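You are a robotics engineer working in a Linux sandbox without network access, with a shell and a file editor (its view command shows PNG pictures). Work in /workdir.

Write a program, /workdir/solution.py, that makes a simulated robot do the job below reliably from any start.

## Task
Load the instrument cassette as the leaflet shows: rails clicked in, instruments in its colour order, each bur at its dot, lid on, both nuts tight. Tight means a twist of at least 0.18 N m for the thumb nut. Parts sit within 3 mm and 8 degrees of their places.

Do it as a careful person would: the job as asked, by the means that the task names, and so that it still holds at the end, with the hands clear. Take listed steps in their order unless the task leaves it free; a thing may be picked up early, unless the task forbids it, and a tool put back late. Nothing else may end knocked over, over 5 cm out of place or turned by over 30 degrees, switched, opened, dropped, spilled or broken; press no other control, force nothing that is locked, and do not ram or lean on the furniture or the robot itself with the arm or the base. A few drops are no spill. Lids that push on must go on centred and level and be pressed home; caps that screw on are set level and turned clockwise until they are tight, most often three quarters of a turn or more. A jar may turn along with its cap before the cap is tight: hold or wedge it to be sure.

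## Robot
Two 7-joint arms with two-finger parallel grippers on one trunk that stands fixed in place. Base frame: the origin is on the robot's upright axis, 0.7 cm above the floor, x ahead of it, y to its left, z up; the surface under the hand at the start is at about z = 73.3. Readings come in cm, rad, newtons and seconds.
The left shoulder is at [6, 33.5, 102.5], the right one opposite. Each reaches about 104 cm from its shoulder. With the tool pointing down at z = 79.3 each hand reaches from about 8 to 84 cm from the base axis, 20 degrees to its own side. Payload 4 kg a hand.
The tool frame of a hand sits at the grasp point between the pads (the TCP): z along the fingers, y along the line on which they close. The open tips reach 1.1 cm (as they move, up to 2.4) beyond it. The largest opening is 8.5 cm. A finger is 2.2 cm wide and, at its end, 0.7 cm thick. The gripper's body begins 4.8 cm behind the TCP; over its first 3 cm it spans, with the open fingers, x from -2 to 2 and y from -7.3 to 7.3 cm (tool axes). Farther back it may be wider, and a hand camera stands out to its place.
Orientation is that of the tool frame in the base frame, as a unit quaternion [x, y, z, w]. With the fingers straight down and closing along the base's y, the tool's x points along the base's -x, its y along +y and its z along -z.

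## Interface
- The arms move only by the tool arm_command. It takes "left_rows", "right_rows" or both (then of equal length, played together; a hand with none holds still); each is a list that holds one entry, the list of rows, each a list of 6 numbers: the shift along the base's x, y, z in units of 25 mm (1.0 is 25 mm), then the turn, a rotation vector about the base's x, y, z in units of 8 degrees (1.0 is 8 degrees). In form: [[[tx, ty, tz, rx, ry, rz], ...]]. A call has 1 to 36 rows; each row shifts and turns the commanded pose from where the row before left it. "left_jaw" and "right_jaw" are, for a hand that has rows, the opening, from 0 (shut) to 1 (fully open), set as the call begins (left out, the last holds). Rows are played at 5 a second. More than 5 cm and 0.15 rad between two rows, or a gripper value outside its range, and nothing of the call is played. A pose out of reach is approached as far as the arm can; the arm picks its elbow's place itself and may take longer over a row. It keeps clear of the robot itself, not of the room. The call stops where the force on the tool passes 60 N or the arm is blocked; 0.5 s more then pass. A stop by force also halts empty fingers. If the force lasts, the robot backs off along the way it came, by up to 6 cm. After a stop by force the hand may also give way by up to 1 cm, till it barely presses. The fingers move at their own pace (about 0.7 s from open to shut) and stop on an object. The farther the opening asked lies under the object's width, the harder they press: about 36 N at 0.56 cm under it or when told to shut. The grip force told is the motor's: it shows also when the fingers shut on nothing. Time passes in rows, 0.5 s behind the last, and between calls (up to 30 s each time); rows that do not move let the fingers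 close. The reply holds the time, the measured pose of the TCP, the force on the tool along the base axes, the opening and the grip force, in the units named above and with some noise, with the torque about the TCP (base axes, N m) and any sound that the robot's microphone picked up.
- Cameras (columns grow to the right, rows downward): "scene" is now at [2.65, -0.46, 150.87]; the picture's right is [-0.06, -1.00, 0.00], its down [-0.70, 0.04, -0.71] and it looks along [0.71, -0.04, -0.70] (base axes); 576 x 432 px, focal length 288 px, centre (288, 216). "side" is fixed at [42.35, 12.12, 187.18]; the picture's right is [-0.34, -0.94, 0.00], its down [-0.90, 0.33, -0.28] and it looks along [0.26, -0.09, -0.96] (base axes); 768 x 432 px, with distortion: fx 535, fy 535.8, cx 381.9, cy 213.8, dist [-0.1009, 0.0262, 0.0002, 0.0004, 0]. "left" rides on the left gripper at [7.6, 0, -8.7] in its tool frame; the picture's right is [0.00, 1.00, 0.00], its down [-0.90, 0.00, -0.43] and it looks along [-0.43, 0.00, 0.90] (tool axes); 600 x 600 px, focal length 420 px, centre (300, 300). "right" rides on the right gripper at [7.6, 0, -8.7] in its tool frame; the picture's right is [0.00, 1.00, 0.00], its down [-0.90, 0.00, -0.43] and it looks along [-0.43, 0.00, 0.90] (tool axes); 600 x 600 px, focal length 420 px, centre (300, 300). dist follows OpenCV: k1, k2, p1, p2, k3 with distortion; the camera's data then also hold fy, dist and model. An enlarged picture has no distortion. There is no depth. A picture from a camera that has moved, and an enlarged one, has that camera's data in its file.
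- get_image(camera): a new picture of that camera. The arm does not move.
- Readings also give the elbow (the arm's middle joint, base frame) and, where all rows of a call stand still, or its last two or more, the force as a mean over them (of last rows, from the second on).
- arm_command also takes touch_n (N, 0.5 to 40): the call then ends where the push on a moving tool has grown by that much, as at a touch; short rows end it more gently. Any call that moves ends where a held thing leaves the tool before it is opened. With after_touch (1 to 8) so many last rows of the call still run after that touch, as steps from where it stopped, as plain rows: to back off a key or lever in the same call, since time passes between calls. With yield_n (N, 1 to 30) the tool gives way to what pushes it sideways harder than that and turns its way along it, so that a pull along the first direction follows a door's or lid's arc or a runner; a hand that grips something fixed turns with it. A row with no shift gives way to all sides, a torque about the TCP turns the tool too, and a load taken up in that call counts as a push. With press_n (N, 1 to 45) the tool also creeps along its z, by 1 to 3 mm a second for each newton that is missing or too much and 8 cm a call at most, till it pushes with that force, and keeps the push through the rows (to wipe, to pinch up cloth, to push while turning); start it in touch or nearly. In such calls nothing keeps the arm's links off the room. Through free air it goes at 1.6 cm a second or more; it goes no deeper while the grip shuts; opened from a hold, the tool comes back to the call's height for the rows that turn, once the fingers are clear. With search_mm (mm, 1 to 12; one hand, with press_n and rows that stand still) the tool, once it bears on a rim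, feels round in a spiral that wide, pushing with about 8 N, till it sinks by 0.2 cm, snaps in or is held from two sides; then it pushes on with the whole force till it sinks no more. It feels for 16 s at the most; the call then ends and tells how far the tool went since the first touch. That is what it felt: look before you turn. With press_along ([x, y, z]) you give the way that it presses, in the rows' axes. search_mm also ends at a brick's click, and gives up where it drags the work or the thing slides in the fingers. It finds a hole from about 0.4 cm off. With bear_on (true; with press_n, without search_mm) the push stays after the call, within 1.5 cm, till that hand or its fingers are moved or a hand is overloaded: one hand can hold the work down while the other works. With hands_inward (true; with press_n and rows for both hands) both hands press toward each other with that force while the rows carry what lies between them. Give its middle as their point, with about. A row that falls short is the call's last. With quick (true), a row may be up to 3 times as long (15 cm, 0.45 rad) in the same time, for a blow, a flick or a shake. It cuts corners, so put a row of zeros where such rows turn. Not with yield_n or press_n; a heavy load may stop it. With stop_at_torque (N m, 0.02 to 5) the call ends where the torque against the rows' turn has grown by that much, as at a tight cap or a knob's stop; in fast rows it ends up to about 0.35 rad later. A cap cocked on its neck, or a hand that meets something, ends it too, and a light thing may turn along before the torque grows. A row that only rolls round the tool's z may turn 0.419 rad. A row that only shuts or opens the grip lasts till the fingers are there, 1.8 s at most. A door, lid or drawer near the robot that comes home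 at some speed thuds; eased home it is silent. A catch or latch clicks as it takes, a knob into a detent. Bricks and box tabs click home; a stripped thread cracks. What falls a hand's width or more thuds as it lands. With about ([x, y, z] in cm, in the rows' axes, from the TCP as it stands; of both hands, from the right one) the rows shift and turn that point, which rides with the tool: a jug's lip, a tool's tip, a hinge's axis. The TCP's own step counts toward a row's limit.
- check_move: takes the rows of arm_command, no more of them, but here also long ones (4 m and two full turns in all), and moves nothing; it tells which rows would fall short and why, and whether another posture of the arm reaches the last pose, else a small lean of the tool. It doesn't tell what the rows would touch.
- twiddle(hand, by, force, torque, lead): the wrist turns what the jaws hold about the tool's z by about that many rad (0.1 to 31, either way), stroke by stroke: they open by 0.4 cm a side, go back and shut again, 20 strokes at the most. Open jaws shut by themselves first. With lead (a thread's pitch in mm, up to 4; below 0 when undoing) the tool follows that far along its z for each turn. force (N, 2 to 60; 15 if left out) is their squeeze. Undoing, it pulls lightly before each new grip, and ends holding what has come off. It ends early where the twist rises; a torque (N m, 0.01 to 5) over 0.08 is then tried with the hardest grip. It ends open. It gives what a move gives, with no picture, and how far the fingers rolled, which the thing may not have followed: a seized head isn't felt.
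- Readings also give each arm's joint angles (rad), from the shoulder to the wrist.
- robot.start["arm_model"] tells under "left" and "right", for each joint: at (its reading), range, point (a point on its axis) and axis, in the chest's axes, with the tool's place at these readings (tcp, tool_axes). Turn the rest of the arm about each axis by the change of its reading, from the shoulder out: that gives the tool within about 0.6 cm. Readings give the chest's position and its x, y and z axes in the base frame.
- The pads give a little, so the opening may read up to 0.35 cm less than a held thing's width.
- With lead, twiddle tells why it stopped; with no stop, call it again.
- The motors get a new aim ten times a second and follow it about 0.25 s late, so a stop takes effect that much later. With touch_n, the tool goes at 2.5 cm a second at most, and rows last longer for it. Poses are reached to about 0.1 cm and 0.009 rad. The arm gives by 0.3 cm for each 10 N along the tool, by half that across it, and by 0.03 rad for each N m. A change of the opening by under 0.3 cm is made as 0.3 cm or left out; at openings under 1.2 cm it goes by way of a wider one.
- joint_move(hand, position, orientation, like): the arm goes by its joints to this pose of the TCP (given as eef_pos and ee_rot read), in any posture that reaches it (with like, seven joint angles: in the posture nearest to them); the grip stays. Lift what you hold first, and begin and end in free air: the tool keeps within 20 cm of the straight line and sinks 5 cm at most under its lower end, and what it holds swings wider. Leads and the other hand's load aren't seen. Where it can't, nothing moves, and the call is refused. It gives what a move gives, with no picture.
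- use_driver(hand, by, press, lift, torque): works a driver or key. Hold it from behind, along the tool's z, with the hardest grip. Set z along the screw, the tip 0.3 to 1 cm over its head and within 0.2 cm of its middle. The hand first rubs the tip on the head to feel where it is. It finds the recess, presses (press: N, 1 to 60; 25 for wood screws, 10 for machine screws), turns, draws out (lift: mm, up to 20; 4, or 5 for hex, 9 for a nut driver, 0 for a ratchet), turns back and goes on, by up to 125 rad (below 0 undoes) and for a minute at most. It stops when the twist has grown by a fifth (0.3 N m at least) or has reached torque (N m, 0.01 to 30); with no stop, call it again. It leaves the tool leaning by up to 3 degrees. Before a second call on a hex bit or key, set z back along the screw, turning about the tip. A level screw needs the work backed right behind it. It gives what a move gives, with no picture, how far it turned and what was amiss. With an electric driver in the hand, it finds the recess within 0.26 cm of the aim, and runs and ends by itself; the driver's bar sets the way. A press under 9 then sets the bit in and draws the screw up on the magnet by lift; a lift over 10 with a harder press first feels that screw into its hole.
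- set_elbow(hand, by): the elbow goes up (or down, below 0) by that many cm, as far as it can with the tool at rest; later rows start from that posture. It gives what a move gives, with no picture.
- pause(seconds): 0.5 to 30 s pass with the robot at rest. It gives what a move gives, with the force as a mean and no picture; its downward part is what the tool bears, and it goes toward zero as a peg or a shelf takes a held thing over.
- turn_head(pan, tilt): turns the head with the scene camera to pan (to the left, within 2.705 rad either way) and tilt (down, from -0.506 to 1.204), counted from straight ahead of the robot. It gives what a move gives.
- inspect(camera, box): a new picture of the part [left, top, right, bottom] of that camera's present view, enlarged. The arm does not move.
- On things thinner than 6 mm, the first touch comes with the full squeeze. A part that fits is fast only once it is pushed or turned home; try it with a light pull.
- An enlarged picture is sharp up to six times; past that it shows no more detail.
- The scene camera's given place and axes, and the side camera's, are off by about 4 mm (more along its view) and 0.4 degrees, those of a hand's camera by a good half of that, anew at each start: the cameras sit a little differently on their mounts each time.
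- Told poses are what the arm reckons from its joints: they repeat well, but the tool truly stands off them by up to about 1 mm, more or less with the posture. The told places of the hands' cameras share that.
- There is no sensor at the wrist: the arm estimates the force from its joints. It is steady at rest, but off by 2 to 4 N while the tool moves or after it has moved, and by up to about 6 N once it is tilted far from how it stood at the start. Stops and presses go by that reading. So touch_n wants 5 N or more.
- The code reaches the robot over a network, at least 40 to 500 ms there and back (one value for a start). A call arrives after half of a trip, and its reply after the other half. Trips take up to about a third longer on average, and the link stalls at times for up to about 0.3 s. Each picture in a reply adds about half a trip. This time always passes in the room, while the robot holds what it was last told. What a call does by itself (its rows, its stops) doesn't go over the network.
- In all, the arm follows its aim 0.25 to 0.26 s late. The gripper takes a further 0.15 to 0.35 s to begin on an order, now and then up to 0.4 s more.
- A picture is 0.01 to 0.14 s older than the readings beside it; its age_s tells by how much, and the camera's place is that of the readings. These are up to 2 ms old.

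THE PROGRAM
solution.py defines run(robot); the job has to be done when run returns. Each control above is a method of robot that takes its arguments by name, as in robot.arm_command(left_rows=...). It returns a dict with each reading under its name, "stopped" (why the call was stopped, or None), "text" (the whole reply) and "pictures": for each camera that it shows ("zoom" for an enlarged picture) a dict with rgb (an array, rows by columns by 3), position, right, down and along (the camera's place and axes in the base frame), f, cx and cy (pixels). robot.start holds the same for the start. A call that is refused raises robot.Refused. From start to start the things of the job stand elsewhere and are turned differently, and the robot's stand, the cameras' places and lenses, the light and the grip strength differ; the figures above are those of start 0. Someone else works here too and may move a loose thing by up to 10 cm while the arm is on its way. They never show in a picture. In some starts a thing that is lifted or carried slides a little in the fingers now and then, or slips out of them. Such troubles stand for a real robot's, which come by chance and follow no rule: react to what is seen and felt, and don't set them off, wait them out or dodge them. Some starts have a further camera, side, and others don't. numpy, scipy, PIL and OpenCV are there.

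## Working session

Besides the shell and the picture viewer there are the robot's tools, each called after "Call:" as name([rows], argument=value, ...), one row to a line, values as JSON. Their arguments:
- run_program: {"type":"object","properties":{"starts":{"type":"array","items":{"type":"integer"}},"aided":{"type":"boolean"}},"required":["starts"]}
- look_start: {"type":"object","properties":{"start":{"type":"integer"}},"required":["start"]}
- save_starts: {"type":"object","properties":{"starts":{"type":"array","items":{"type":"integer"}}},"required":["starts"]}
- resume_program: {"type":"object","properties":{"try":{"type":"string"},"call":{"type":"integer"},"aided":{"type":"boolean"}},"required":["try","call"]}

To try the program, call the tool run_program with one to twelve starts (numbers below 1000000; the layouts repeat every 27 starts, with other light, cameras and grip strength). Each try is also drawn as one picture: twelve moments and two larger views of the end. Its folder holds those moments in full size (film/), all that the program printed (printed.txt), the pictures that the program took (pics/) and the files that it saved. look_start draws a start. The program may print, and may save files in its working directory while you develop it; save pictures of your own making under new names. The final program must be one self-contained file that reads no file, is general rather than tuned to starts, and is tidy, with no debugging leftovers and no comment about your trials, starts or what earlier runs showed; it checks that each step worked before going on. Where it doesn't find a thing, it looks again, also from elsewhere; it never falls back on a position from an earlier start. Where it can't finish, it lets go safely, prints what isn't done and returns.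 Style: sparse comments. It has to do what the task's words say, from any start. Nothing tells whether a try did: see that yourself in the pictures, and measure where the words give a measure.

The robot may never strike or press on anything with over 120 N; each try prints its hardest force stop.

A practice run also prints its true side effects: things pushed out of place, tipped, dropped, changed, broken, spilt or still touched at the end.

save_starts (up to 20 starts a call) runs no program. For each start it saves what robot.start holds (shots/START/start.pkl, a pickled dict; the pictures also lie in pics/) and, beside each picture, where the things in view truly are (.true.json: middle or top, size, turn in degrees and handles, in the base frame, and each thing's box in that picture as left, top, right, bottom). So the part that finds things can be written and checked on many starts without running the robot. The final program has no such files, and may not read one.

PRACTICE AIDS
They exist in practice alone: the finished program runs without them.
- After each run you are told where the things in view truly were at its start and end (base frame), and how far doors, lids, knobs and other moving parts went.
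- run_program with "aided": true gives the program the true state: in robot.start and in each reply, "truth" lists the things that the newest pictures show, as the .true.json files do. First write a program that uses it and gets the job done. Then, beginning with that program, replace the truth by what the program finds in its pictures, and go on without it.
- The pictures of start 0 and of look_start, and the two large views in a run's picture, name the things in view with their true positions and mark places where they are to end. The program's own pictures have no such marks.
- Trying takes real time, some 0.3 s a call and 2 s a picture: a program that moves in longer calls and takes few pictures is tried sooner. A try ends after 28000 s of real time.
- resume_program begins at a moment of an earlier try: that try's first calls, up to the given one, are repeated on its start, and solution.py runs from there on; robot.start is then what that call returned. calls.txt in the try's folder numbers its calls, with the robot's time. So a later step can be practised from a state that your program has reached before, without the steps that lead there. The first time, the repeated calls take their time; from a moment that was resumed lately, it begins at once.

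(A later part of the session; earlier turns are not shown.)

```bash
cd /workdir && cat src/f_cell.py
```

```text
# ---------------------------------------------------------------- the workplace: finding things

ROUGH_TABLE = 73.3
PRINTED_HUES = {'red': (-15, 13), 'orange': (15, 35), 'yellow': (38, 65), 'green': (85, 150), 'purple': (240, 300)}
DOT_TINTS = {'grey': (.93, .94, .98), 'gold': (1.09, .91, .47), 'white': (1.27, 1.25, 1.26),
             'brown': (.74, .52, .46), 'pink': (1.2, .84, .99), 'black': (.4, .4, .41)}


class Cell:
    """What is known of the table and the things on it, and how it is found out."""

    def __init__(self, robot):
        self.robot, self.readings = robot, dict(robot.start)
        self.arms = [Arm(self, 'left'), Arm(self, 'right')]
        self.head = Camera(self, 'scene')
        self.table = ROUGH_TABLE
        self.surveyed = False
        self.fast = False                         # the part in work was heard to click in, or felt to be tight
        self.last_goal = None                     # the arm that travelled last, and where to
        self.cassette, self.leaflet = Thing('cassette', CASSETTE), Thing('leaflet', LEAFLET)
        self.boards = [Thing('plain board', PLAIN_BOARD), Thing('tool board', TOOL_BOARD)]
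        self.rails = [Rail('right rail', -RAIL_Y), Rail('left rail', RAIL_Y)]
        self.block, self.lid = Block(), Lid()
        self.instruments = [Instrument(colour) for colour in PRINTED_HUES]
        self.burs = [Bur(colour) for colour in BURS]
        self.nuts = [Nut('left nut', STUD_Y), Nut('right nut', -STUD_Y)]

    @property
    def parts(self):
        return [*self.rails, self.block, *self.instruments, *self.burs, self.lid, *self.nuts]

    @property
    def travel_height(self):
        return self.table + 8

    def call(self, control, **arguments):
        reply = getattr(self.robot, control)(**arguments)
        self.readings.update(reply)
        for sound in re.findall('snap|click|pop', str(reply.get('heard'))):
            self.fast = sound != 'pop'
        return reply

    def obstacles(self, *but):
        but += tuple(arm.held for arm in self.arms)
        return [(thing.shape, thing.pose) for thing in [self.cassette, self.leaflet, *self.boards, *self.parts]
                if thing.pose is not None and thing not in but]

    def tall_things(self):
        return [] if self.leaflet.pose is None else [(LEAFLET, self.leaflet.pose)]

    def nearest_arm(self, point):
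        return min(self.arms, key=lambda arm: norm(point - arm.shoulder))

    def best_stance(self, arm, poses, costs, points, obstacles, others=None):
        """The cheapest tool pose that shows the arm the points and keeps it off these postures of the other."""
        joints, strain = arm.posture(poses)
        costs = costs + strain + .4 * abs(joints - arm.joints).max(1)
        if others is not None:
            costs += (np.maximum(0, ELBOW_ROOM + 10 - arm.room(joints, others)) / 3) ** 2
        hand = gripper(arm.opening)
        costs[hand.lowest(poses) < self.travel_height - 1] = np.inf
        best, least = None, np.inf
        for i in np.argsort(costs)[:400]:
            if costs[i] >= least:
                break
            camera = poses[i] @ CAMERA
            local = apply(inv(camera), points)
            hidden = (abs(local[:, :2]) > .68 * local[:, 2:]).any(1)
            for shape, pose in [(hand, poses[i]), *obstacles]:
                hidden |= shape.hides(pose, camera[:3, 3], points)
            if costs[i] + 6 * hidden.mean() < least and arm.clearance(poses[i:i + 1], obstacles)[0] > 3:
                best, least = poses[i], costs[i] + 6 * hidden.mean()
        if best is None:
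            raise Setback('there is no place to look from')
        return best

    @staticmethod
    def stances(target, distances, elevations):
        """Tool poses whose cameras have the target in the part of the picture that the fingers leave free."""
        distance, elevation, azimuth, roll = every(distances, elevations, ALL_ROUND, ALL_ROUND[::2])
        cameras = (shift(*target) @ turn('z', azimuth) @ turn('y', 90 - elevation) @ DOWN @ shift(0, 0, -distance)
                   @ turn('z', roll) @ turn('x', -12))
        return cameras @ inv(CAMERA), abs(distance / distances[0] - 1) * 3 + abs(elevation - elevations[0]) / 20

    def go_over(self, arm, target, distance, points=None):
        poses, costs = self.stances(target, (distance, 1.2 * distance), (90, 80, 70, 60, 50))
        points = [target] if points is None else points
        arm.travel(self.best_stance(arm, poses, costs, points, self.tall_things()), FULL_OPENING)

    def survey(self):
        for arm in self.arms:
            arm.travel(arm.home)
        overview = self.find_boards()
        self.cassette.pose = shift(*np.mean([board.pose[:3, 3] for board in self.boards], axis=0))
        for arm, board in zip(self.arms, self.boards):
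            self.cassette.pose = self.find_cassette(arm, self.cassette.pose)
            self.calibrate(arm)
            self.find_leaflet(overview)
            self.survey_board(board)
        self.read_leaflet()
        self.surveyed = True
        return True

    def find_boards(self):
        pan, tilt = self.readings['head pan, tilt']
        for aside in (0, .35, -.35):
            if aside:
                self.call('turn_head', pan=pan + aside, tilt=tilt)
            plane = self.head.look().footprint(self.table + 1)[0]
            view = self.head.look(plane[:3, 3] + (5, 0, 0), 140)
            scale, reach = 5, 70
            wood = np.uint8(likeness(view.flatten(plane, reach, scale), 'wood') > .5)
            wood = cv2.morphologyEx(cv2.medianBlur(wood, 5), cv2.MORPH_CLOSE, np.ones((3 * scale,) * 2))
            squares = [plane @ shift(x / scale - reach, y / scale - reach, -1) @ turn('z', (45 - angle) % 90 - 45)
                       for (y, x), sides, angle in map(cv2.minAreaRect, cv2.findContours(
                           wood, cv2.RETR_EXTERNAL, cv2.CHAIN_APPROX_SIMPLE)[0])
                       if 20 * scale < min(sides) and max(sides) < 33 * scale]
            if len(squares) >= 2:
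                squares = sorted(squares, key=lambda pose: apart(pose, plane)[0])[:2]
                for board, pose in zip(self.boards, sorted(squares, key=lambda pose: -pose[1, 3])):
                    board.pose = pose
                return view
        raise Setback('the boards with the parts are not in sight')

    def find_cassette(self, arm, near):
        """Looks around till it has measured the cassette, or its lid on it, from right above."""
        places = [shift(x, y, 0) @ near for x, y in ((0, 0), (-10, 0), (0, -10), (0, 10), (8, 0))] * 2
        for _ in range(len(places)):
            place = places.pop(0)
            self.go_over(arm, place[:3, 3], 30, apply(place, box(11, 11, 0)))
            view = arm.camera.look()
            for reach, height in itertools.product((13, 20), (FLOOR, RIM + LID_TOP)[:1 + self.surveyed]):
                pose = fit_grid(view, place, height, reach=reach)
                if pose is not None and abs(pose[2, 3] - self.table) < (.6 if self.surveyed else 3):
                    if apart(pose, place)[0] < 2:
                        return pose
                    places.insert(0, levelled(pose))
                    break
        raise Setback('the cassette is not in sight')

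    def calibrate(self, arm):
        """Corrects the camera's mount, so that it shows the fingers where they are and the cassette level."""
        tool, camera = arm.tool, arm.camera
        views = [camera.look(apply(tool, [(0, 4.5 * side, .2)])[0], 5.5) for side in (1, -1)]
        for view in views:
            view.blockers = []
        seen, share = best_of(fit(pads(arm.opening), tool @ shift(0, 0, z), views, (.25, .25, .3, 0, 0, 0))
                              for z in np.linspace(-1, 1, 7))
        if share < .7:
            raise Setback(f'the {arm.name} camera does not show its fingers')
        tip = apply(tool, [UP])[0]
        level = frame(Rotation.from_rotvec(np.cross(self.cassette.pose[:3, 2], UP)), tip) @ shift(*-tip)
        change = level @ tool @ inv(seen)
        camera.correction = camera.correction @ inv(views[0].pose) @ change @ views[0].pose
        self.cassette.pose = levelled(change @ self.cassette.pose)
        self.table = self.cassette.pose[2, 3]

    def find_leaflet(self, view):
        foot = shift(*self.cassette.pose[:3, 3] + (24, 0, .3))
        starts = foot @ shift(0, np.arange(-10, 11, 4), 0) @ turn('y', 30)
        self.leaflet.pose = best_of(fit(LEAFLET, start, [view], (4, 5, .1, 0, 1.5, 6), foot) for start in starts)[0]

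    def read_leaflet(self):
        """Gives each instrument its notch, from the colour bars in the leaflet's fourth picture."""
        panel, scale = self.leaflet.pose @ shift(0, 13.5, 13.5) @ turn('y', 90), 16
        for arm in (*self.arms, None):
            flat = self.head.look(panel[:3, 3], 30).flatten(panel, 8, scale)
            hue, saturation, _ = cv2.split(cv2.cvtColor(flat, cv2.COLOR_RGB2HSV))
            bars = [ndimage.gaussian_filter(np.float32(((hue - low) % 360 < high - low) & (saturation > .22)),
                                            (.3 * scale, 1.5 * scale))
                    for low, high in (PRINTED_HUES[part.colour] for part in self.instruments)]
            places = np.array([np.unravel_index(bar.argmax(), bar.shape) for bar in bars]) / scale
            order = np.argsort(places[:, 0])
            if min(bar.max() for bar in bars) > .08 and (abs(np.diff(places[order], axis=0) - (.65, 0)) < (.4, 1.5)).all():
                self.instruments = [self.instruments[i] for i in order]
                for notch, part in zip(range(2, -3, -1), self.instruments):
                    part.seat = shift(RAIL_X + notch * NOTCH_PITCH, 0, FLOOR + 1.15) @ turn('z', 90)
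                return
            if arm:
                arm.travel(arm.home)
        raise Setback('the leaflet cannot be read')

    def read_dots(self):
        """Gives each bur its hole, from the dots on the block."""
        block, arm = self.block, self.nearest_arm(self.boards[1].centre)
        dots, beside = (np.transpose(every(BLOCK_HOLES, y, 1.5)) for y in (.75, -.7))
        for distance in (24, 30, 38):
            self.go_over(arm, block.centre, distance, apply(raised(block.pose, .2), dots))
            view = arm.camera.look(block.centre, 17)
            pose = fit(BLOCK, block.pose, [view], (.2, .2, .2, .5, .5, .5))[0]
            tints = np.array([view.tint(dot, .2).ravel() / view.tint(blue, .2).ravel()[2]
                              for dot, blue in zip(apply(pose, dots), apply(pose, beside))])
            misses = ((np.array([DOT_TINTS[part.colour] for part in self.burs])[:, None] - tints) ** 2).sum(2)
            burs, holes = linear_sum_assignment(misses)
            if np.sort(misses[burs, holes])[-2] < .12:
                for part, hole in zip(self.burs, holes):
                    part.seat = block.seat @ shift(BLOCK_HOLES[hole], 0, .3)
                return
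        raise Setback('the dots on the block cannot be told apart')

    def survey_board(self, board):
        """Measures the board, and looks on and around it for the parts whose places are not known."""
        arm = self.arms[self.boards.index(board)]
        board.pose[2, 3] = self.table
        self.go_over(arm, board.centre, 38, apply(board.pose, box(16, 16, 0)))
        view = arm.camera.look()
        board.pose = best_of(fit(board.shape, board.pose, [view], (off, off, .05, 0, 0, 2 * off))
                             for off in (.5, 1, 1, 4, 4))[0]
        for part in self.parts:
            if part.pose is None and part not in self.burs:
                pose = self.guess(part, [view], board.centre)[0]
                if pose is not None and apart(pose, board.pose)[0] < 30:
                    part.pose = pose
        if board.shape is TOOL_BOARD:
            views = [arm.camera.look(place, 24) for place in apply(board.pose, [(10, 8, 1), (10, -8, 1)])]
            board.pose = fit(TOOL_BOARD, board.pose, views, (.15, .15, .02, 0, 0, .4))[0]
            for part in self.burs:
                if part.pose is None:
                    part.pose = best_of(self.guess(part, [view], board.centre) for view in views)[0]
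                    self.settle(part, view.eye, 1.5)

    def starts(self, part, view):
        """Rough poses at which the view may show the part, each with its spread, its axes and what hides it."""
        shape = part.shape
        if part.pose is not None and part.seat is not None and self.offset(part, part.pose)[0] < 1:
            yield raised(self.seat_of(part), .4), (.2, .2, .4, *[10 / shape.radius] * 3), None, self.obstacles(part)
        if isinstance(part, Bur):
            spots = spot_burs(view.without(self.obstacles(*self.boards, *self.burs)), shape, self.table + 1.1)
            if view.shows(apply(self.cassette.pose, lathe((RIM, 0), (RIM, 6)))).any():
                spots += spot_burs(view.without(self.tall_things()), shape, self.table + RIM)
            for pose in spot_upright(view, shape, self.boards[1].pose):
                if self.has_colour(part, pose, view):
                    yield pose, (.2, .2, .1, 1.5, 1.5, 0), None, [(TOOL_BOARD, self.boards[1].pose)]
        else:
            twins = [other for other in self.parts if other is not part and other.shape is shape and other.pose is not None]
            spots = [spot for spot in spot_patches(view, shape, self.table + shape.centres[0, 2] + 1)
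                     if all(norm(twin.centre[:2] - spot[:2, 3]) > 2 for twin in twins)]
        for spot, lying in itertools.product(spots, part.lies):
            lying, ray = lying @ shift(*-(shape.centres[0] if shape is NUT else shape.middle)), spot[:3, 3] - view.eye
            spot = shift(*ray / ray[2] * min(0, self.table + .8 - shape.lowest(spot @ lying))) @ spot
            yield spot @ lying, part.spread, spot, ()

    @staticmethod
    def has_colour(part, pose, view):
        head = apply(pose, part.shape.centres[:1])
        if not view.shows(head)[0]:
            return False
        tint = view.tint(head[0], .4)
        shade = 'black' if tint.max() < .45 else 'grey' if tint.max() < .93 else 'white'
        return likeness(tint, part.colour).item() > .4 and part.colour not in {'black', 'grey', 'white'} - {shade}

    def guess(self, part, views, near):
        """The part's pose from one view or two, or None, and how good a find it is."""
        view, best, most = views[0], None, 0
        if part is self.lid:
            for spot in spot_patches(view, LID, self.table + 5):
                start = raised(spot, -4.6) @ turn('z', -90 if spot[1, 0] > 0 else 90)
                pose = fit_grid(view, start, LID_TOP)
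                if pose is not None and apart(pose, start)[0] < 3:
                    return pose, 1
            return best, most
        for start, *hints in [*self.starts(part, view)] * len(views):
            pose, share = fit(part.shape, start, views, *hints)
            oddness = max(0, abs(part.shape.lowest(pose) - self.table - .4) - .8) + (part.steady and pose[2, 2] < .8)
            merit = share - .003 * norm(apply(start, [part.shape.middle]) - near) - .07 * min(oddness, 2)
            if share > part.least_share and merit > most and (part not in self.burs or self.has_colour(part, pose, view)):
                best, most = part.tidy(pose), merit
        return best, most

    def examine(self, part):
        """Measures the part, about where it is believed to be, from two places of a camera."""
        arm, size = self.nearest_arm(part.centre), 2 * part.shape.radius + 4
        corners = apply(part.pose, part.shape.points[::5])
        self.go_over(arm, part.centre, max(22, 1.1 * size), corners)
        view, board = arm.camera.look(part.centre, size), self.boards[1]
        if part in self.burs and part.shape.gap(part.pose[None], TOOL_BOARD, board.pose)[0] < 3:
            seen = fit(TOOL_BOARD, board.pose, [arm.camera.look()], (.4, .4, .02, 0, 0, 1), shift(*part.centre))
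            board.pose = best_of([seen, (board.pose, .65)])[0]
        pose = self.guess(part, [view], part.centre)[0]
        if pose is None:
            part.pose = self.guess(part, [arm.camera.look(part.centre, size + 20)], part.centre)[0]
            return False
        part.pose = pose
        if part is not self.lid:
            angle, length = every(ALL_ROUND, (11, 8))
            steps = turn('z', heading(pose[:3, part.long_axis]) + angle)[:, :3, 0] * length[:, None]
            costs = abs(np.cos(np.radians(angle))) * 1.5 - length / 5
            arm.travel(self.best_stance(arm, shift(*steps.T) @ arm.aim, costs, apply(raised(pose, .3), part.shape.points[::5]),
                                        self.obstacles(part)))
            part.pose = self.guess(part, [view, arm.camera.look(part.centre, size)], part.centre)[0]
        self.settle(part, view.eye, .5)
        return part.pose is not None

    def settle(self, part, eye, most):
        """Moves the part along the line of sight onto the table or a board, by so much at most."""
        if part.pose is None:
            return
        points, ray = apply(part.pose, part.shape.points), eye - part.centre
        ground = np.full(len(points), self.table)
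        for board in self.boards:
            *outline, half_height = board.shape.halves[0]
            ground += 2 * half_height * (abs(apply(inv(board.pose), points)[:, :2]) + .3 < outline).all(1)
        sunk = (ground - points[:, 2]).max()
        if -.3 < sunk < most:
            part.pose = shift(*sunk * ray / ray[2]) @ part.pose

    def locate(self, part):
        board = self.boards[part in (self.block, *self.instruments, *self.burs)]
        near = board.centre if part.pose is None else part.centre
        for _ in range(3):
            if part.pose is not None and self.examine(part):
                return
        part.pose = None
        if norm(near - board.centre) < 22:
            self.survey_board(board)
        if part.pose is None or not self.examine(part):
            self.search(part, near)

    def search(self, part, near):
        middle = np.mean([board.centre for board in self.boards], axis=0)
        places = middle + np.transpose(every((-22, -4, 14), np.arange(-50, 51, 20), 0))
        for place in [near, *sorted(places, key=lambda place: norm(place - near))]:
            arm = self.nearest_arm(place)
            self.go_over(arm, place, 32, place + box(10, 10, 0))
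            part.pose = self.guess(part, [arm.camera.look(place, 26 + 2 * part.shape.radius)], place)[0]
            if part.pose is not None and self.examine(part):
                return
        raise Setback(f'the {part.name} is not in sight')

    def is_stuck(self, part):
        """Whether the part is a bur that stands in the wood of the rack, beside its holes."""
        x, y, _ = (inv(self.boards[1].pose) @ part.pose)[:3, 3]
        return part in self.burs and part.pose[2, 2] > .5 and abs(x - RACK_X) < .7 and .6 < abs(y - RACK_HOLES).min() < 2.2

    def base_of(self, part):
        """The thing against which the part's place is measured."""
        return self.block if part in self.burs else self.lid if part in self.nuts else self.cassette

    def seat_of(self, part):
        """The part's final pose; of equal ones, the nearest."""
        seats = self.cassette.pose @ part.seat @ part.symmetries
        return seats[apart(seats, part.pose)[1].argmin()]

    def offset(self, part, pose):
        """How far from its seat that pose is: sideways, upward at its highest end, and in angle."""
        error = inv(self.seat_of(part)) @ pose
        ends = apply(error, part.shape.points) - part.shape.points
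        angle = np.degrees(np.arccos(min(1, error[2, 2]))) if isinstance(part, Round) else apart(error, np.eye(4))[1]
        return norm(apply(error, [part.shape.middle])[0, :2]), ends[:, 2].max(), angle

    def move_work(self, pose):
        """The cassette is now at that pose, with all that is in it."""
        motion = levelled(pose) @ inv(self.cassette.pose)
        for thing in [self.cassette, *(part for part in self.parts if part.seated)]:
            thing.pose = motion @ thing.pose

    def follow_cassette(self):
        if self.surveyed:
            self.move_work(self.find_cassette(self.nearest_arm(self.cassette.centre), self.cassette.pose))

    def register(self, arm, base):
        """The motion that takes the base from where the arm's camera shows it to where it is believed to be."""
        if base is self.block:
            held = [body for arm in self.arms for body in arm.obstacles()[1:]]
            seen, share = fit(BLOCK, base.pose, [arm.camera.look(base.centre, 18)], (.2, .2, .15, .3, .3, .5),
                              blockers=self.obstacles(base) + held)
            seen = seen if share > .55 else None
        else:
            seen = fit_grid(arm.camera.look(base.centre, 25), base.pose, LID_TOP if base is self.lid else FLOOR)
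        if seen is None:
            return None
        if norm((seen - base.pose)[:2, 3]) > .65 or np.greater(apart(seen, base.pose), (1.2, 3)).any():
            raise Setback('the cassette has moved')
        return base.pose @ inv(seen)

    def post_watcher(self, holder, tools, part, pose):
        """Sets the other hand's camera on the part, as the holder will have it at the last of these tool poses."""
        watcher = holder.other
        points = apply(pose, np.transpose(every(0, 0, (.1, .6, 1.2, 1.8))) if isinstance(part, Round) else part.shape.points)
        target = points.mean(0)
        poses, costs = self.stances(target, (30, 38), (45, 35, 55))
        poses, costs = np.concatenate([[watcher.aim], poses]), np.r_[-.5, costs]
        rays = (poses @ CAMERA)[:, :3, 3] - target
        costs += 4 * (1 - norm(np.cross(unit(rays), unit((tools[-1] @ CAMERA)[:3, 3] - target)), axis=1))
        costs += np.maximum(0, (watcher.side * tools[:, 1, 3]).max() - watcher.side * poses[:, 1, 3]) / 20
        costs[(norm(rays, axis=1) > 44) | (abs(unit(rays)[:, 2] - .68) > .2)] = np.inf
        stance = self.best_stance(watcher, poses, costs, points, [*self.obstacles(part), (gripper(2), tools[-1])],
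                                  np.linspace(*holder.posture(tools)[0], 5))
        if (stance != watcher.aim).any():
            watcher.travel(stance, FULL_OPENING)
        watcher.watching = True
```

```bash
cd /workdir && cat src/h_job.py src/b_shapes.py
```

```text
# ---------------------------------------------------------------- the job

ATTEMPTS = 15


class Job:
    def __init__(self, robot):
        self.cell = Cell(robot)
        self.troubles = (Setback, robot.Refused)

    def take(self, part, plan):
        cell, arm, grasp = self.cell, plan.arm, plan.grasp
        arm.travel(raised(plan.tool, HOVER), max(grasp['opening'], 3.5))
        view = arm.camera.look(part.centre, 2 * part.shape.radius + 3)
        if part is cell.lid:
            pose = fit_grid(view, part.pose, LID_TOP)
            share = pose is not None
        else:
            pose, share = fit(part.shape, part.pose, [view], (.2, .2, .03, 0, 0, 1.5), shift(*part.centre),
                              [(shape, raised(pose, -.2)) for shape, pose in cell.obstacles(part)])
        if share < .55:
            raise Setback(f'the {part.name} is no longer where it was')
        part.pose = pose
        tool = pose @ grasp['pose']
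        arm.move(raised(tool, 1.5), pace=.3, **arm.jaw(grasp['opening']))
        arm.push(raised(tool, -part.dip), pace=.3, touch_n=8)
        if arm.tool[2, 3] - tool[2, 3] > .3:
            raise Setback(f'the fingers met something on the way to the {part.name}')
        arm.set_opening(grasp['shut'])
        if abs(arm.opening - grasp['width'] + .1) > .35 or not arm.holds:
            raise Setback(f'the fingers did not close on the {part.name}')
        x, _, z = (inv(arm.tool) @ tool)[:3, 3]
        arm.held, arm.grip = part, shift(x, 0, z) @ inv(grasp['pose'])
        arm.move(raised(tool, 1.5), pace=.4)

    def put_down(self, arm, goal):
        tool = goal @ inv(arm.grip)
        arm.travel(raised(tool, 1.5))
        arm.push(raised(tool, -.25), pace=.3, touch_n=8)
        self.let_go(arm)

    @staticmethod
    def let_go(arm):
        arm.held.pose, arm.held = arm.tool @ arm.grip, None
        arm.set_opening(arm.opening + RELEASE)
        across = arm.aim[:3, 1]
        arm.move(shift(*2 * unit(UP - across[2] * across)) @ arm.aim, pace=.5)
        arm.rise()

    def roll(self, arm, start, end):
        arm.travel(raised(start, 1), 0)
        arm.push(raised(start, -.3))
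        arm.push(raised(end, -.3))
        arm.move(raised(end, .5), pace=.2)
        arm.rise()

    def work_loose(self, part):
        """Rocks a stuck bur between open fingers till it tips out onto its board, which a pull would lift along."""
        cell, arm = self.cell, self.cell.nearest_arm(part.centre)
        place = shift(*part.pose[:2, 3], cell.table + 3.5 + fingertip(3)) @ turn('z', heading(cell.boards[1].pose[:3, 0]))
        sways = np.array([0, 2, -2, 2.2, -2.2, 2.5, -2.5, 0])
        paths = place @ shift(0, sways, 0) @ turn('z', 8 * sways) @ turn('z', [[0], [180]]) @ DOWN
        path = paths[np.argmin(Planner.effort(arm, paths[:, 0]))]
        arm.travel(raised(path[0], 2), 3)
        arm.push(*path, pace=.08)
        arm.rise()

    def views_of(self, part, pose, arm):
        """Views of the part by both hands, brought into line by the thing that it goes on."""
        cell, base = self.cell, self.cell.base_of(part)
        views = []
        for eye in (arm, arm.other):
            motion = cell.register(eye, base)
            if motion is None:
                continue
            if eye is arm:
                seen = inv(motion) @ base.pose
                cell.move_work(inv(motion) @ cell.cassette.pose)
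                motion = base.pose @ inv(seen)
            views.append(eye.camera.look(apply(pose, [part.shape.middle])[0], 2 * part.shape.radius + 3).moved(motion))
        if not views:
            raise Setback(f'the {base.name} is not in sight')
        return views

    def measure_grip(self, arm, motion):
        """Finds how the part sits in the fingers."""
        cell, part = self.cell, arm.held
        pose = arm.tool @ arm.grip
        if part is cell.lid:
            pose = fit_grid(arm.other.camera.look(pose[:3, 3] + LID_TOP * UP, 26).moved(motion), pose, LID_TOP)
        else:
            views, blockers = self.views_of(part, pose, arm), cell.obstacles()
            fits = [fit(part.shape, pose, views, (.2, .1, .2, 1.5, 4, 1.5), arm.tool @ shift(0, 0, 2), blockers)]
            if fits[0][1] < .85:
                fits += [fit(part.shape, pose, views, (.5, .15, .5, 3, 15, 3), arm.tool @ shift(0, 0, 2), blockers)
                         for _ in range(2)]
            pose, share = best_of(fits)
            pose = pose if share > .5 else None
        if pose is None:
            raise Setback(f'the {part.name} cannot be made out in the fingers')
        arm.grip = inv(arm.tool) @ pose

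    def insert(self, part, plan):
        cell, arm = self.cell, plan.arm
        seat = inv(cell.cassette.pose) @ raised(plan.goal, -part.let_go)

        def tool_at(height):
            return raised(cell.cassette.pose @ seat, height) @ inv(arm.grip)

        def height():
            return arm.tool[2, 3] - tool_at(0)[2, 3]

        hover = tool_at(part.entry + 1)
        for _ in range(2):
            if not arm.other.watching:
                arm.travel(arm.home)
                cell.post_watcher(arm, np.array([arm.home, hover]), part, hover @ arm.grip)
            motion = cell.register(arm.other, cell.base_of(part))
            if motion is None and part is cell.lid:
                raise Setback('the cassette is not in sight')
            arm.travel(hover)
            if arm.other.watching:
                break
        for _ in range(3):
            self.measure_grip(arm, motion)
            if not Planner(cell, part).clear(tool_at(part.let_go)[None], arm.opening, -.1)[0]:
                raise Setback(f'the {part.name} has slid in the fingers')
            arm.move(tool_at(part.entry + .6), pace=.3)
            arm.move(tool_at(part.entry + .25), pace=.2)
            inside = max(part.entry - .5, -.1)
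            arm.push(tool_at(inside), pace=.12)
            for radius in (.12, .25):
                if height() > max(inside, 0) + .27:
                    arm.push(*shift(*lathe((-.05, radius), sides=8).T) @ arm.aim, arm.aim, pace=.1)
            if height() < max(inside, 0) + .27:
                arm.push(tool_at(part.let_go or -.2), pace=.15)
                if not isinstance(part, Bur) or height() < part.let_go + .3:
                    break
            arm.move(tool_at(part.entry + 1), pace=.4)
        else:
            raise Setback(f'the {part.name} does not go into its seat')
        if isinstance(part, Nut):
            arm.twiddle(3)
        elif not part.let_go:
            arm.press(part.force)
        self.let_go(arm)

    def tighten(self, part, arm):
        """Runs the nut down till the twist rises, then measures the twist that it holds."""
        place = shift(*part.centre[:2], self.cell.seat_of(part)[2, 3])
        grasps = part.grasps[:len(ALL_ROUND)]
        tools, opening = place @ grasps['pose'], grasps[0]['opening']
        tool = tools[np.argmin(Planner.effort(arm, tools) + .1 * abs(arm.posture(tools)[0][:, 6]))]
        for _ in range(6):
            arm.travel(tool, opening)
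            if arm.twiddle(20):
                break
        arm.travel(tool, opening)
        self.cell.fast = self.twist(arm) > TIGHT
        arm.set_opening(opening)
        arm.rise()

    def twist(self, arm):
        """The torque that shut fingers keep up while they turn past one lobe, less what is read with open ones."""
        def torques(steps):
            for _ in range(steps):
                arm.push(arm.aim @ turn('z', 2), pace=.1)
                yield arm.reading('ft_torque')[2]

        idle = np.mean([*torques(7)])
        arm.set_opening(0)
        return np.convolve([*torques(18)], np.ones(6) / 6, 'valid').max() - idle

    def push_home(self, part, arm):
        """Presses on the part's top with shut fingers."""
        top = part.shape.points[:, 2].max()
        for x in part.press_at:
            table = from_above(0, 0, top, 0, places=(x,), yaws=ALL_ROUND if isinstance(part, Round) else (0, 180))
            tools = part.pose @ table['pose']
            costs = table['cost'] + Planner.effort(arm, tools) + apart(tools, arm.aim)[1] / 200
            tool = tools[np.argmin(costs + 5 * ~Planner(self.cell, part).clear(raised(tools, -part.let_go), 0))]
            arm.travel(raised(tool, 1), 0)
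            arm.push(raised(tool, -.5), pace=.3)
            arm.press(part.force)
            arm.rise()

    def check(self, part, arm):
        """How far the part still stands above its seat, or None if it is not in it."""
        cell, seat = self.cell, self.cell.seat_of(part)
        if part is cell.lid:
            cell.go_over(arm, part.centre, 28, apply(seat, LID.points))
            pose = fit_grid(arm.camera.look(part.centre, 28), seat, LID_TOP)
            share = pose is not None
        else:
            pose, share = fit(part.shape, raised(seat, .1), self.views_of(part, seat, arm), (.1, .1, .25, 1.5, 1.5, .5),
                              blockers=cell.obstacles(part))
        if share < .6:
            return None
        aside, above, angle = cell.offset(part, pose)
        if aside > part.slack or angle > 7:
            return None
        part.pose = pose
        return above

    def secure(self, part, arm):
        """Takes a part that is in its seat home, if it is not yet; tells whether it is."""
        for _ in range(4):
            above = self.check(part, arm)
            if isinstance(part, Rail) and self.cell.fast:
                return True
            if above is None:
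                return False
            if above < part.leeway and (self.cell.fast or not part.locks):
                return True
            (self.tighten if isinstance(part, Nut) else self.push_home)(part, arm)
        return False

    def make_room(self, part):
        """Lays aside a loose neighbour that keeps the fingers from the part; tells whether there was one."""
        cell = self.cell
        gaps = {other: part.shape.gap(part.pose[None], other.shape, other.pose)[0] for other in cell.parts
                if other is not part and other.pose is not None and (other in cell.instruments or not other.seated)}
        for other in sorted((other for other in gaps if gaps[other] < 1.2), key=gaps.get):
            cell.locate(other)
            plan = Planner(cell, other).staged(other.pose)
            if plan:
                other.seated = False
                self.take(other, plan)
                self.put_down(plan.arm, plan.goal)
                return True
        return False

    def load(self, part):
        """Takes the part to its seat, or a stage nearer to it; tells whether it is there."""
        cell = self.cell
        if part.seat is None:
            cell.read_dots()
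        cell.locate(part)
        if np.less(cell.offset(part, part.pose), (.6, part.entry + .3, 10)).all():
            if self.secure(part, cell.nearest_arm(part.centre)):
                return True
        if cell.is_stuck(part):
            self.work_loose(part)
            return False
        planner = Planner(cell, part)
        plan = planner.best()
        if plan is None:
            if not self.make_room(part):
                self.roll(*planner.stroke())
            return False
        if not plan.final:
            self.take(part, plan)
            self.put_down(plan.arm, plan.goal)
            return False
        hover = raised(plan.goal, part.entry + 1 - part.let_go)
        cell.post_watcher(plan.arm, np.array([plan.tool, hover @ plan.grasp['pose']]), part, hover)
        self.take(part, plan)
        self.insert(part, plan)
        return self.secure(part, plan.arm)

    def set_aside(self, arm):
        """Lays what the hand holds on a bare place the way it lay before, or else back where it was."""
        part = arm.held
        lying = turn('z', ALL_ROUND) @ shift(*-part.centre) @ part.pose
        lying = raised(lying, -np.minimum(part.shape.lowest(lying), gripper(arm.opening).lowest(lying @ inv(arm.grip))))
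        goals = np.concatenate([[part.pose], *(place @ lying for place in Planner(self.cell, part).free_places())])
        tools = goals @ inv(arm.grip)
        costs = Planner.effort(arm, tools) + np.dot((.02, .005), apart(tools, arm.aim))
        self.put_down(arm, goals[np.argmin(np.r_[20, costs[1:]])])

    def free_hands(self):
        cell = self.cell
        if cell.arms[0].give_way(ELBOW_ROOM):
            cell.arms[1].give_way(2 * ELBOW_ROOM)
        for arm in cell.arms:
            if part := arm.held:
                pose = arm.tool @ arm.grip
                if not arm.holds:
                    part.pose, arm.held = raised(pose, cell.table + .5 - part.shape.lowest(pose)), None
                elif part.seat is not None and np.less(cell.offset(part, pose)[:2], (.6, part.entry + cell.fast)).all():
                    self.let_go(arm)
                else:
                    self.set_aside(arm)
            if arm.is_low:
                arm.set_opening(arm.opening + RELEASE)
                arm.rise()

    def persist(self, what, step, *arguments):
        """Repeats the step till it tells of success, and sorts things out after each setback."""
        cell, doubt = self.cell, False
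        for arm in cell.arms:
            arm.shunned.clear()
        for _ in range(ATTEMPTS):
            try:
                if doubt:
                    self.free_hands()
                    cell.follow_cassette()
                    doubt = False
                if step(*arguments):
                    return
            except self.troubles as trouble:
                print(f'{what}: {trouble}'[:90])
                doubt, (arm, goal) = True, cell.last_goal
                arm.shunned.append(goal)
        raise Setback(f'no success with the {what}')

    def review(self):
        """Looks over the loose contents before they are covered."""
        cell, arm = self.cell, self.cell.arms[1]
        cell.go_over(arm, cell.cassette.centre, 28, apply(cell.cassette.pose, CASSETTE.points))
        cell.post_watcher(arm, np.array([arm.aim] * 2), cell.block, raised(cell.block.pose, 2))
        for part in (cell.block, *cell.instruments, *cell.burs):
            above = self.check(part, arm)
            part.seated = above is not None and above < 1.5 * part.leeway
            part.pose = cell.seat_of(part)
        return True

    def load_all(self, parts):
        while part := next((part for part in parts if not part.seated), None):
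            self.cell.fast = False
            self.persist(part.name, self.load, part)
            part.seated, part.pose = True, self.cell.seat_of(part)

    def work(self):
        cell = self.cell
        self.persist('survey', cell.survey)
        contents = [*cell.rails, cell.block, *cell.instruments, *cell.burs]
        self.load_all(contents)
        self.persist('review', self.review)
        self.load_all([*contents, cell.lid, *cell.nuts])

    def withdraw(self):
        self.free_hands()
        for arm in self.cell.arms:
            arm.travel(arm.home)
        return True


def run(robot):
    job = Job(robot)
    for stage in (job.work, lambda: job.persist('withdrawal', job.withdraw)):
        try:
            stage()
        except Setback as trouble:
            print(f'Gave up: {trouble}.')
    missing = [part.name for part in job.cell.parts if not part.seated]
    print(f'Not done: {", ".join(missing)}.' if missing else 'The cassette is loaded and closed.')


# ---------------------------------------------------------------- the hand and the parts

FULL_OPENING = 8.5


def fingertip(opening):
    """How far the fingertips reach beyond the TCP."""
    return np.sqrt(5.75 ** 2 - (opening / 2 - .57) ** 2) - 3.35


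def gripper(opening):
    half, tip = opening / 2, fingertip(opening)
    finger = [box(1.1, (half, half + .7), (tip - 3.8, tip)),
              box(.7, (half, half + 1.35), (tip - 3.8, tip - .9)),
              box(1.5, (half, half + 2.2), (tip - 5, tip - 3.3)),
              box(2, (half, half + 3.6), (tip - 6.5, tip - 4.1)),
              box(2, (0, max(half + 3.2, 6.2)), (-9.5, tip - 6))]
    body = [box(3.8, 3.8, (-20, -6.4)), box((3, 10), 1.4, (-11.5, -8.3)), box((-5.5, 0), 2, (-12.5, -8)),
            box((0, 8.5), 4.6, (-16.5, -13.4)), box(5, 5, (-36, -14))]
    return Shape(*(('black', piece) for piece in finger + [piece * (1, -1, 1) for piece in finger] + body))


def pads(opening):
    """The finger pads as the hand's camera sees them, with rounded tips."""
    arc, tip = np.linspace(0, np.pi / 2, 5), fingertip(opening) + .12
    profile = [*zip(.68 + .4 * np.cos(arc), tip - .4 + .4 * np.sin(arc)), (1.08, tip - 3.75)]
    pad = np.array([(side * x, opening / 2 + y, z) for x, z in profile for side in (1, -1) for y in (.02, .69)])
    return Shape(('any', pad), ('any', pad * (1, -1, 1)))


def bur(colour, *head):
    return Shape((colour, lathe(*head)), ('any', lathe((0, .08), (.06, .135), (1.9, .135), sides=12)))


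def instrument(colour):
    along_x = turn('y', 90)
    return Shape((colour, apply(along_x, lathe((-5.47, .35), (-4.8, .5), (4.8, .5), (5.47, .35)))),
                 (None, box(8.6, .35, .15)))


def tooth(x0, x1):
    return np.vstack([box((x0, x1), .6, (.65, 1.55)), box((x0 + .18, x1 - .18), .6, (1.55, 1.8))])


def prism(corners, z):
    return np.array([(x, y, height) for x, y in corners for height in z])


def walls(x, y, z, thick):
    return [(None, piece * (side, side, 1)) for side in (1, -1)
            for piece in (box((x - thick, x), y, z), box(x, (y - thick, y), z))]


NOTCH_PITCH, HOLE_PITCH, DOT_PITCH, DOT_COUNT = 2.25, 2.1, .8, np.array([18, 22])
FLOOR, RIM, STUD_TOP, LID_TOP = .5, 1.7, 3.6, 3.4
RAIL_X, RAIL_Y, BLOCK_X, BLOCK_Y, STUD_Y, RACK_X = -1.69, 4, 5.8, -.4, 12.1, 11.2
THREAD_PITCH, TIGHT = 1, .18                      # of the nuts, in mm and N m

CASSETTE = Shape((None, box(8, 9.6, (0, FLOOR))), (None, box(1.4, 7, (0, .8)) + (BLOCK_X, BLOCK_Y, 0)),
                 *((None, box(6, .9, (0, .8)) + (RAIL_X, y, 0)) for y in (RAIL_Y, -RAIL_Y)),
                 *walls(8, 9.6, (0, RIM), .3),
                 *((None, box(1.2, (9.6 * side, 13.3 * side), (0, RIM))) for side in (1, -1)),
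                 *((None, box(.3, .3, (RIM, STUD_TOP)) + (0, STUD_Y * side, 0)) for side in (1, -1)))
LID = Shape(('teal', box(.7, 2.5, (LID_TOP, 5.1))), (None, box(8, 9.6, (0, LID_TOP))), (None, box(1.2, 13.3, (0, .3))))
RAIL = Shape(('teal', np.vstack([box(5.7, .6, (.15, .65)), box(5.55, .45, (0, .15))])),
             *(('teal', tooth(max(x - .6, -5.7), min(x + .6, 5.7))) for x in np.arange(-2.5, 3) * NOTCH_PITCH))
BLOCK_HOLES, RACK_HOLES = 5.65 - HOLE_PITCH * np.arange(6), 4.2 * np.arange(-2.5, 3)
BLOCK = Shape(('blue', prism([(6.7, 1.1), (6.7, -1.1), (-6.7, -1.1), (-6.7, .3), (-5.9, 1.1)], (0, 1.5))),
              *(('mark', lathe((1.5, .26)) + (x, .75, 0)) for x in BLOCK_HOLES))
NUT = Shape(('blue', lathe((2.8, 1.26), (4, 1.26))), ('any', lathe((0, .65), (2.8, .65))), ('mark', lathe((4, .35))))
LEAFLET = Shape(('any', box((0, .1), 21, (0, 29.8))))
PLAIN_BOARD = Shape(('wood', box(13.47, 13.33, (0, .8))))
TOOL_BOARD = Shape(*PLAIN_BOARD.pieces, ('mark', box(1.1, 12.6, (.8, 2)) + (RACK_X, 0, 0)),
                   *((None, box((-12.5, 6.5), (y - .5, y + .5), (.8, 1.5))) for y in (-.5, 7.5)),
                   *((None, box(.2, .5, (1.5, 2.4)) + (x + side, y, 0))
                     for x, side, y in zip(*every(range(-11, 6, 4), (-.8, .8), (-.5, 7.5)))))
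BURS = {
    'grey': bur('grey', (1.93, .28), (2.13, .5), (2.95, .45), (3.45, .22), (3.51, .1)),
    'gold': bur('gold', (1.92, .25), (2.07, .5), (3.38, .5), (3.56, .33)),
    'white': bur('white', (1.86, .22), (2.22, .41), (2.95, .52), (3.31, .45), (3.48, .2)),
    'brown': bur('brown', (1.84, .45), (1.93, .65), (3.13, .65), (3.43, .48), (3.58, .18)),
    'pink': bur('pink', (1.87, .38), (1.97, .55), (3.12, .55), (3.41, .39), (3.47, .2)),
    'black': bur('black', (1.89, .35), (1.99, .5), (2.78, .5), (3.33, .3), (3.54, .1)),
}
```

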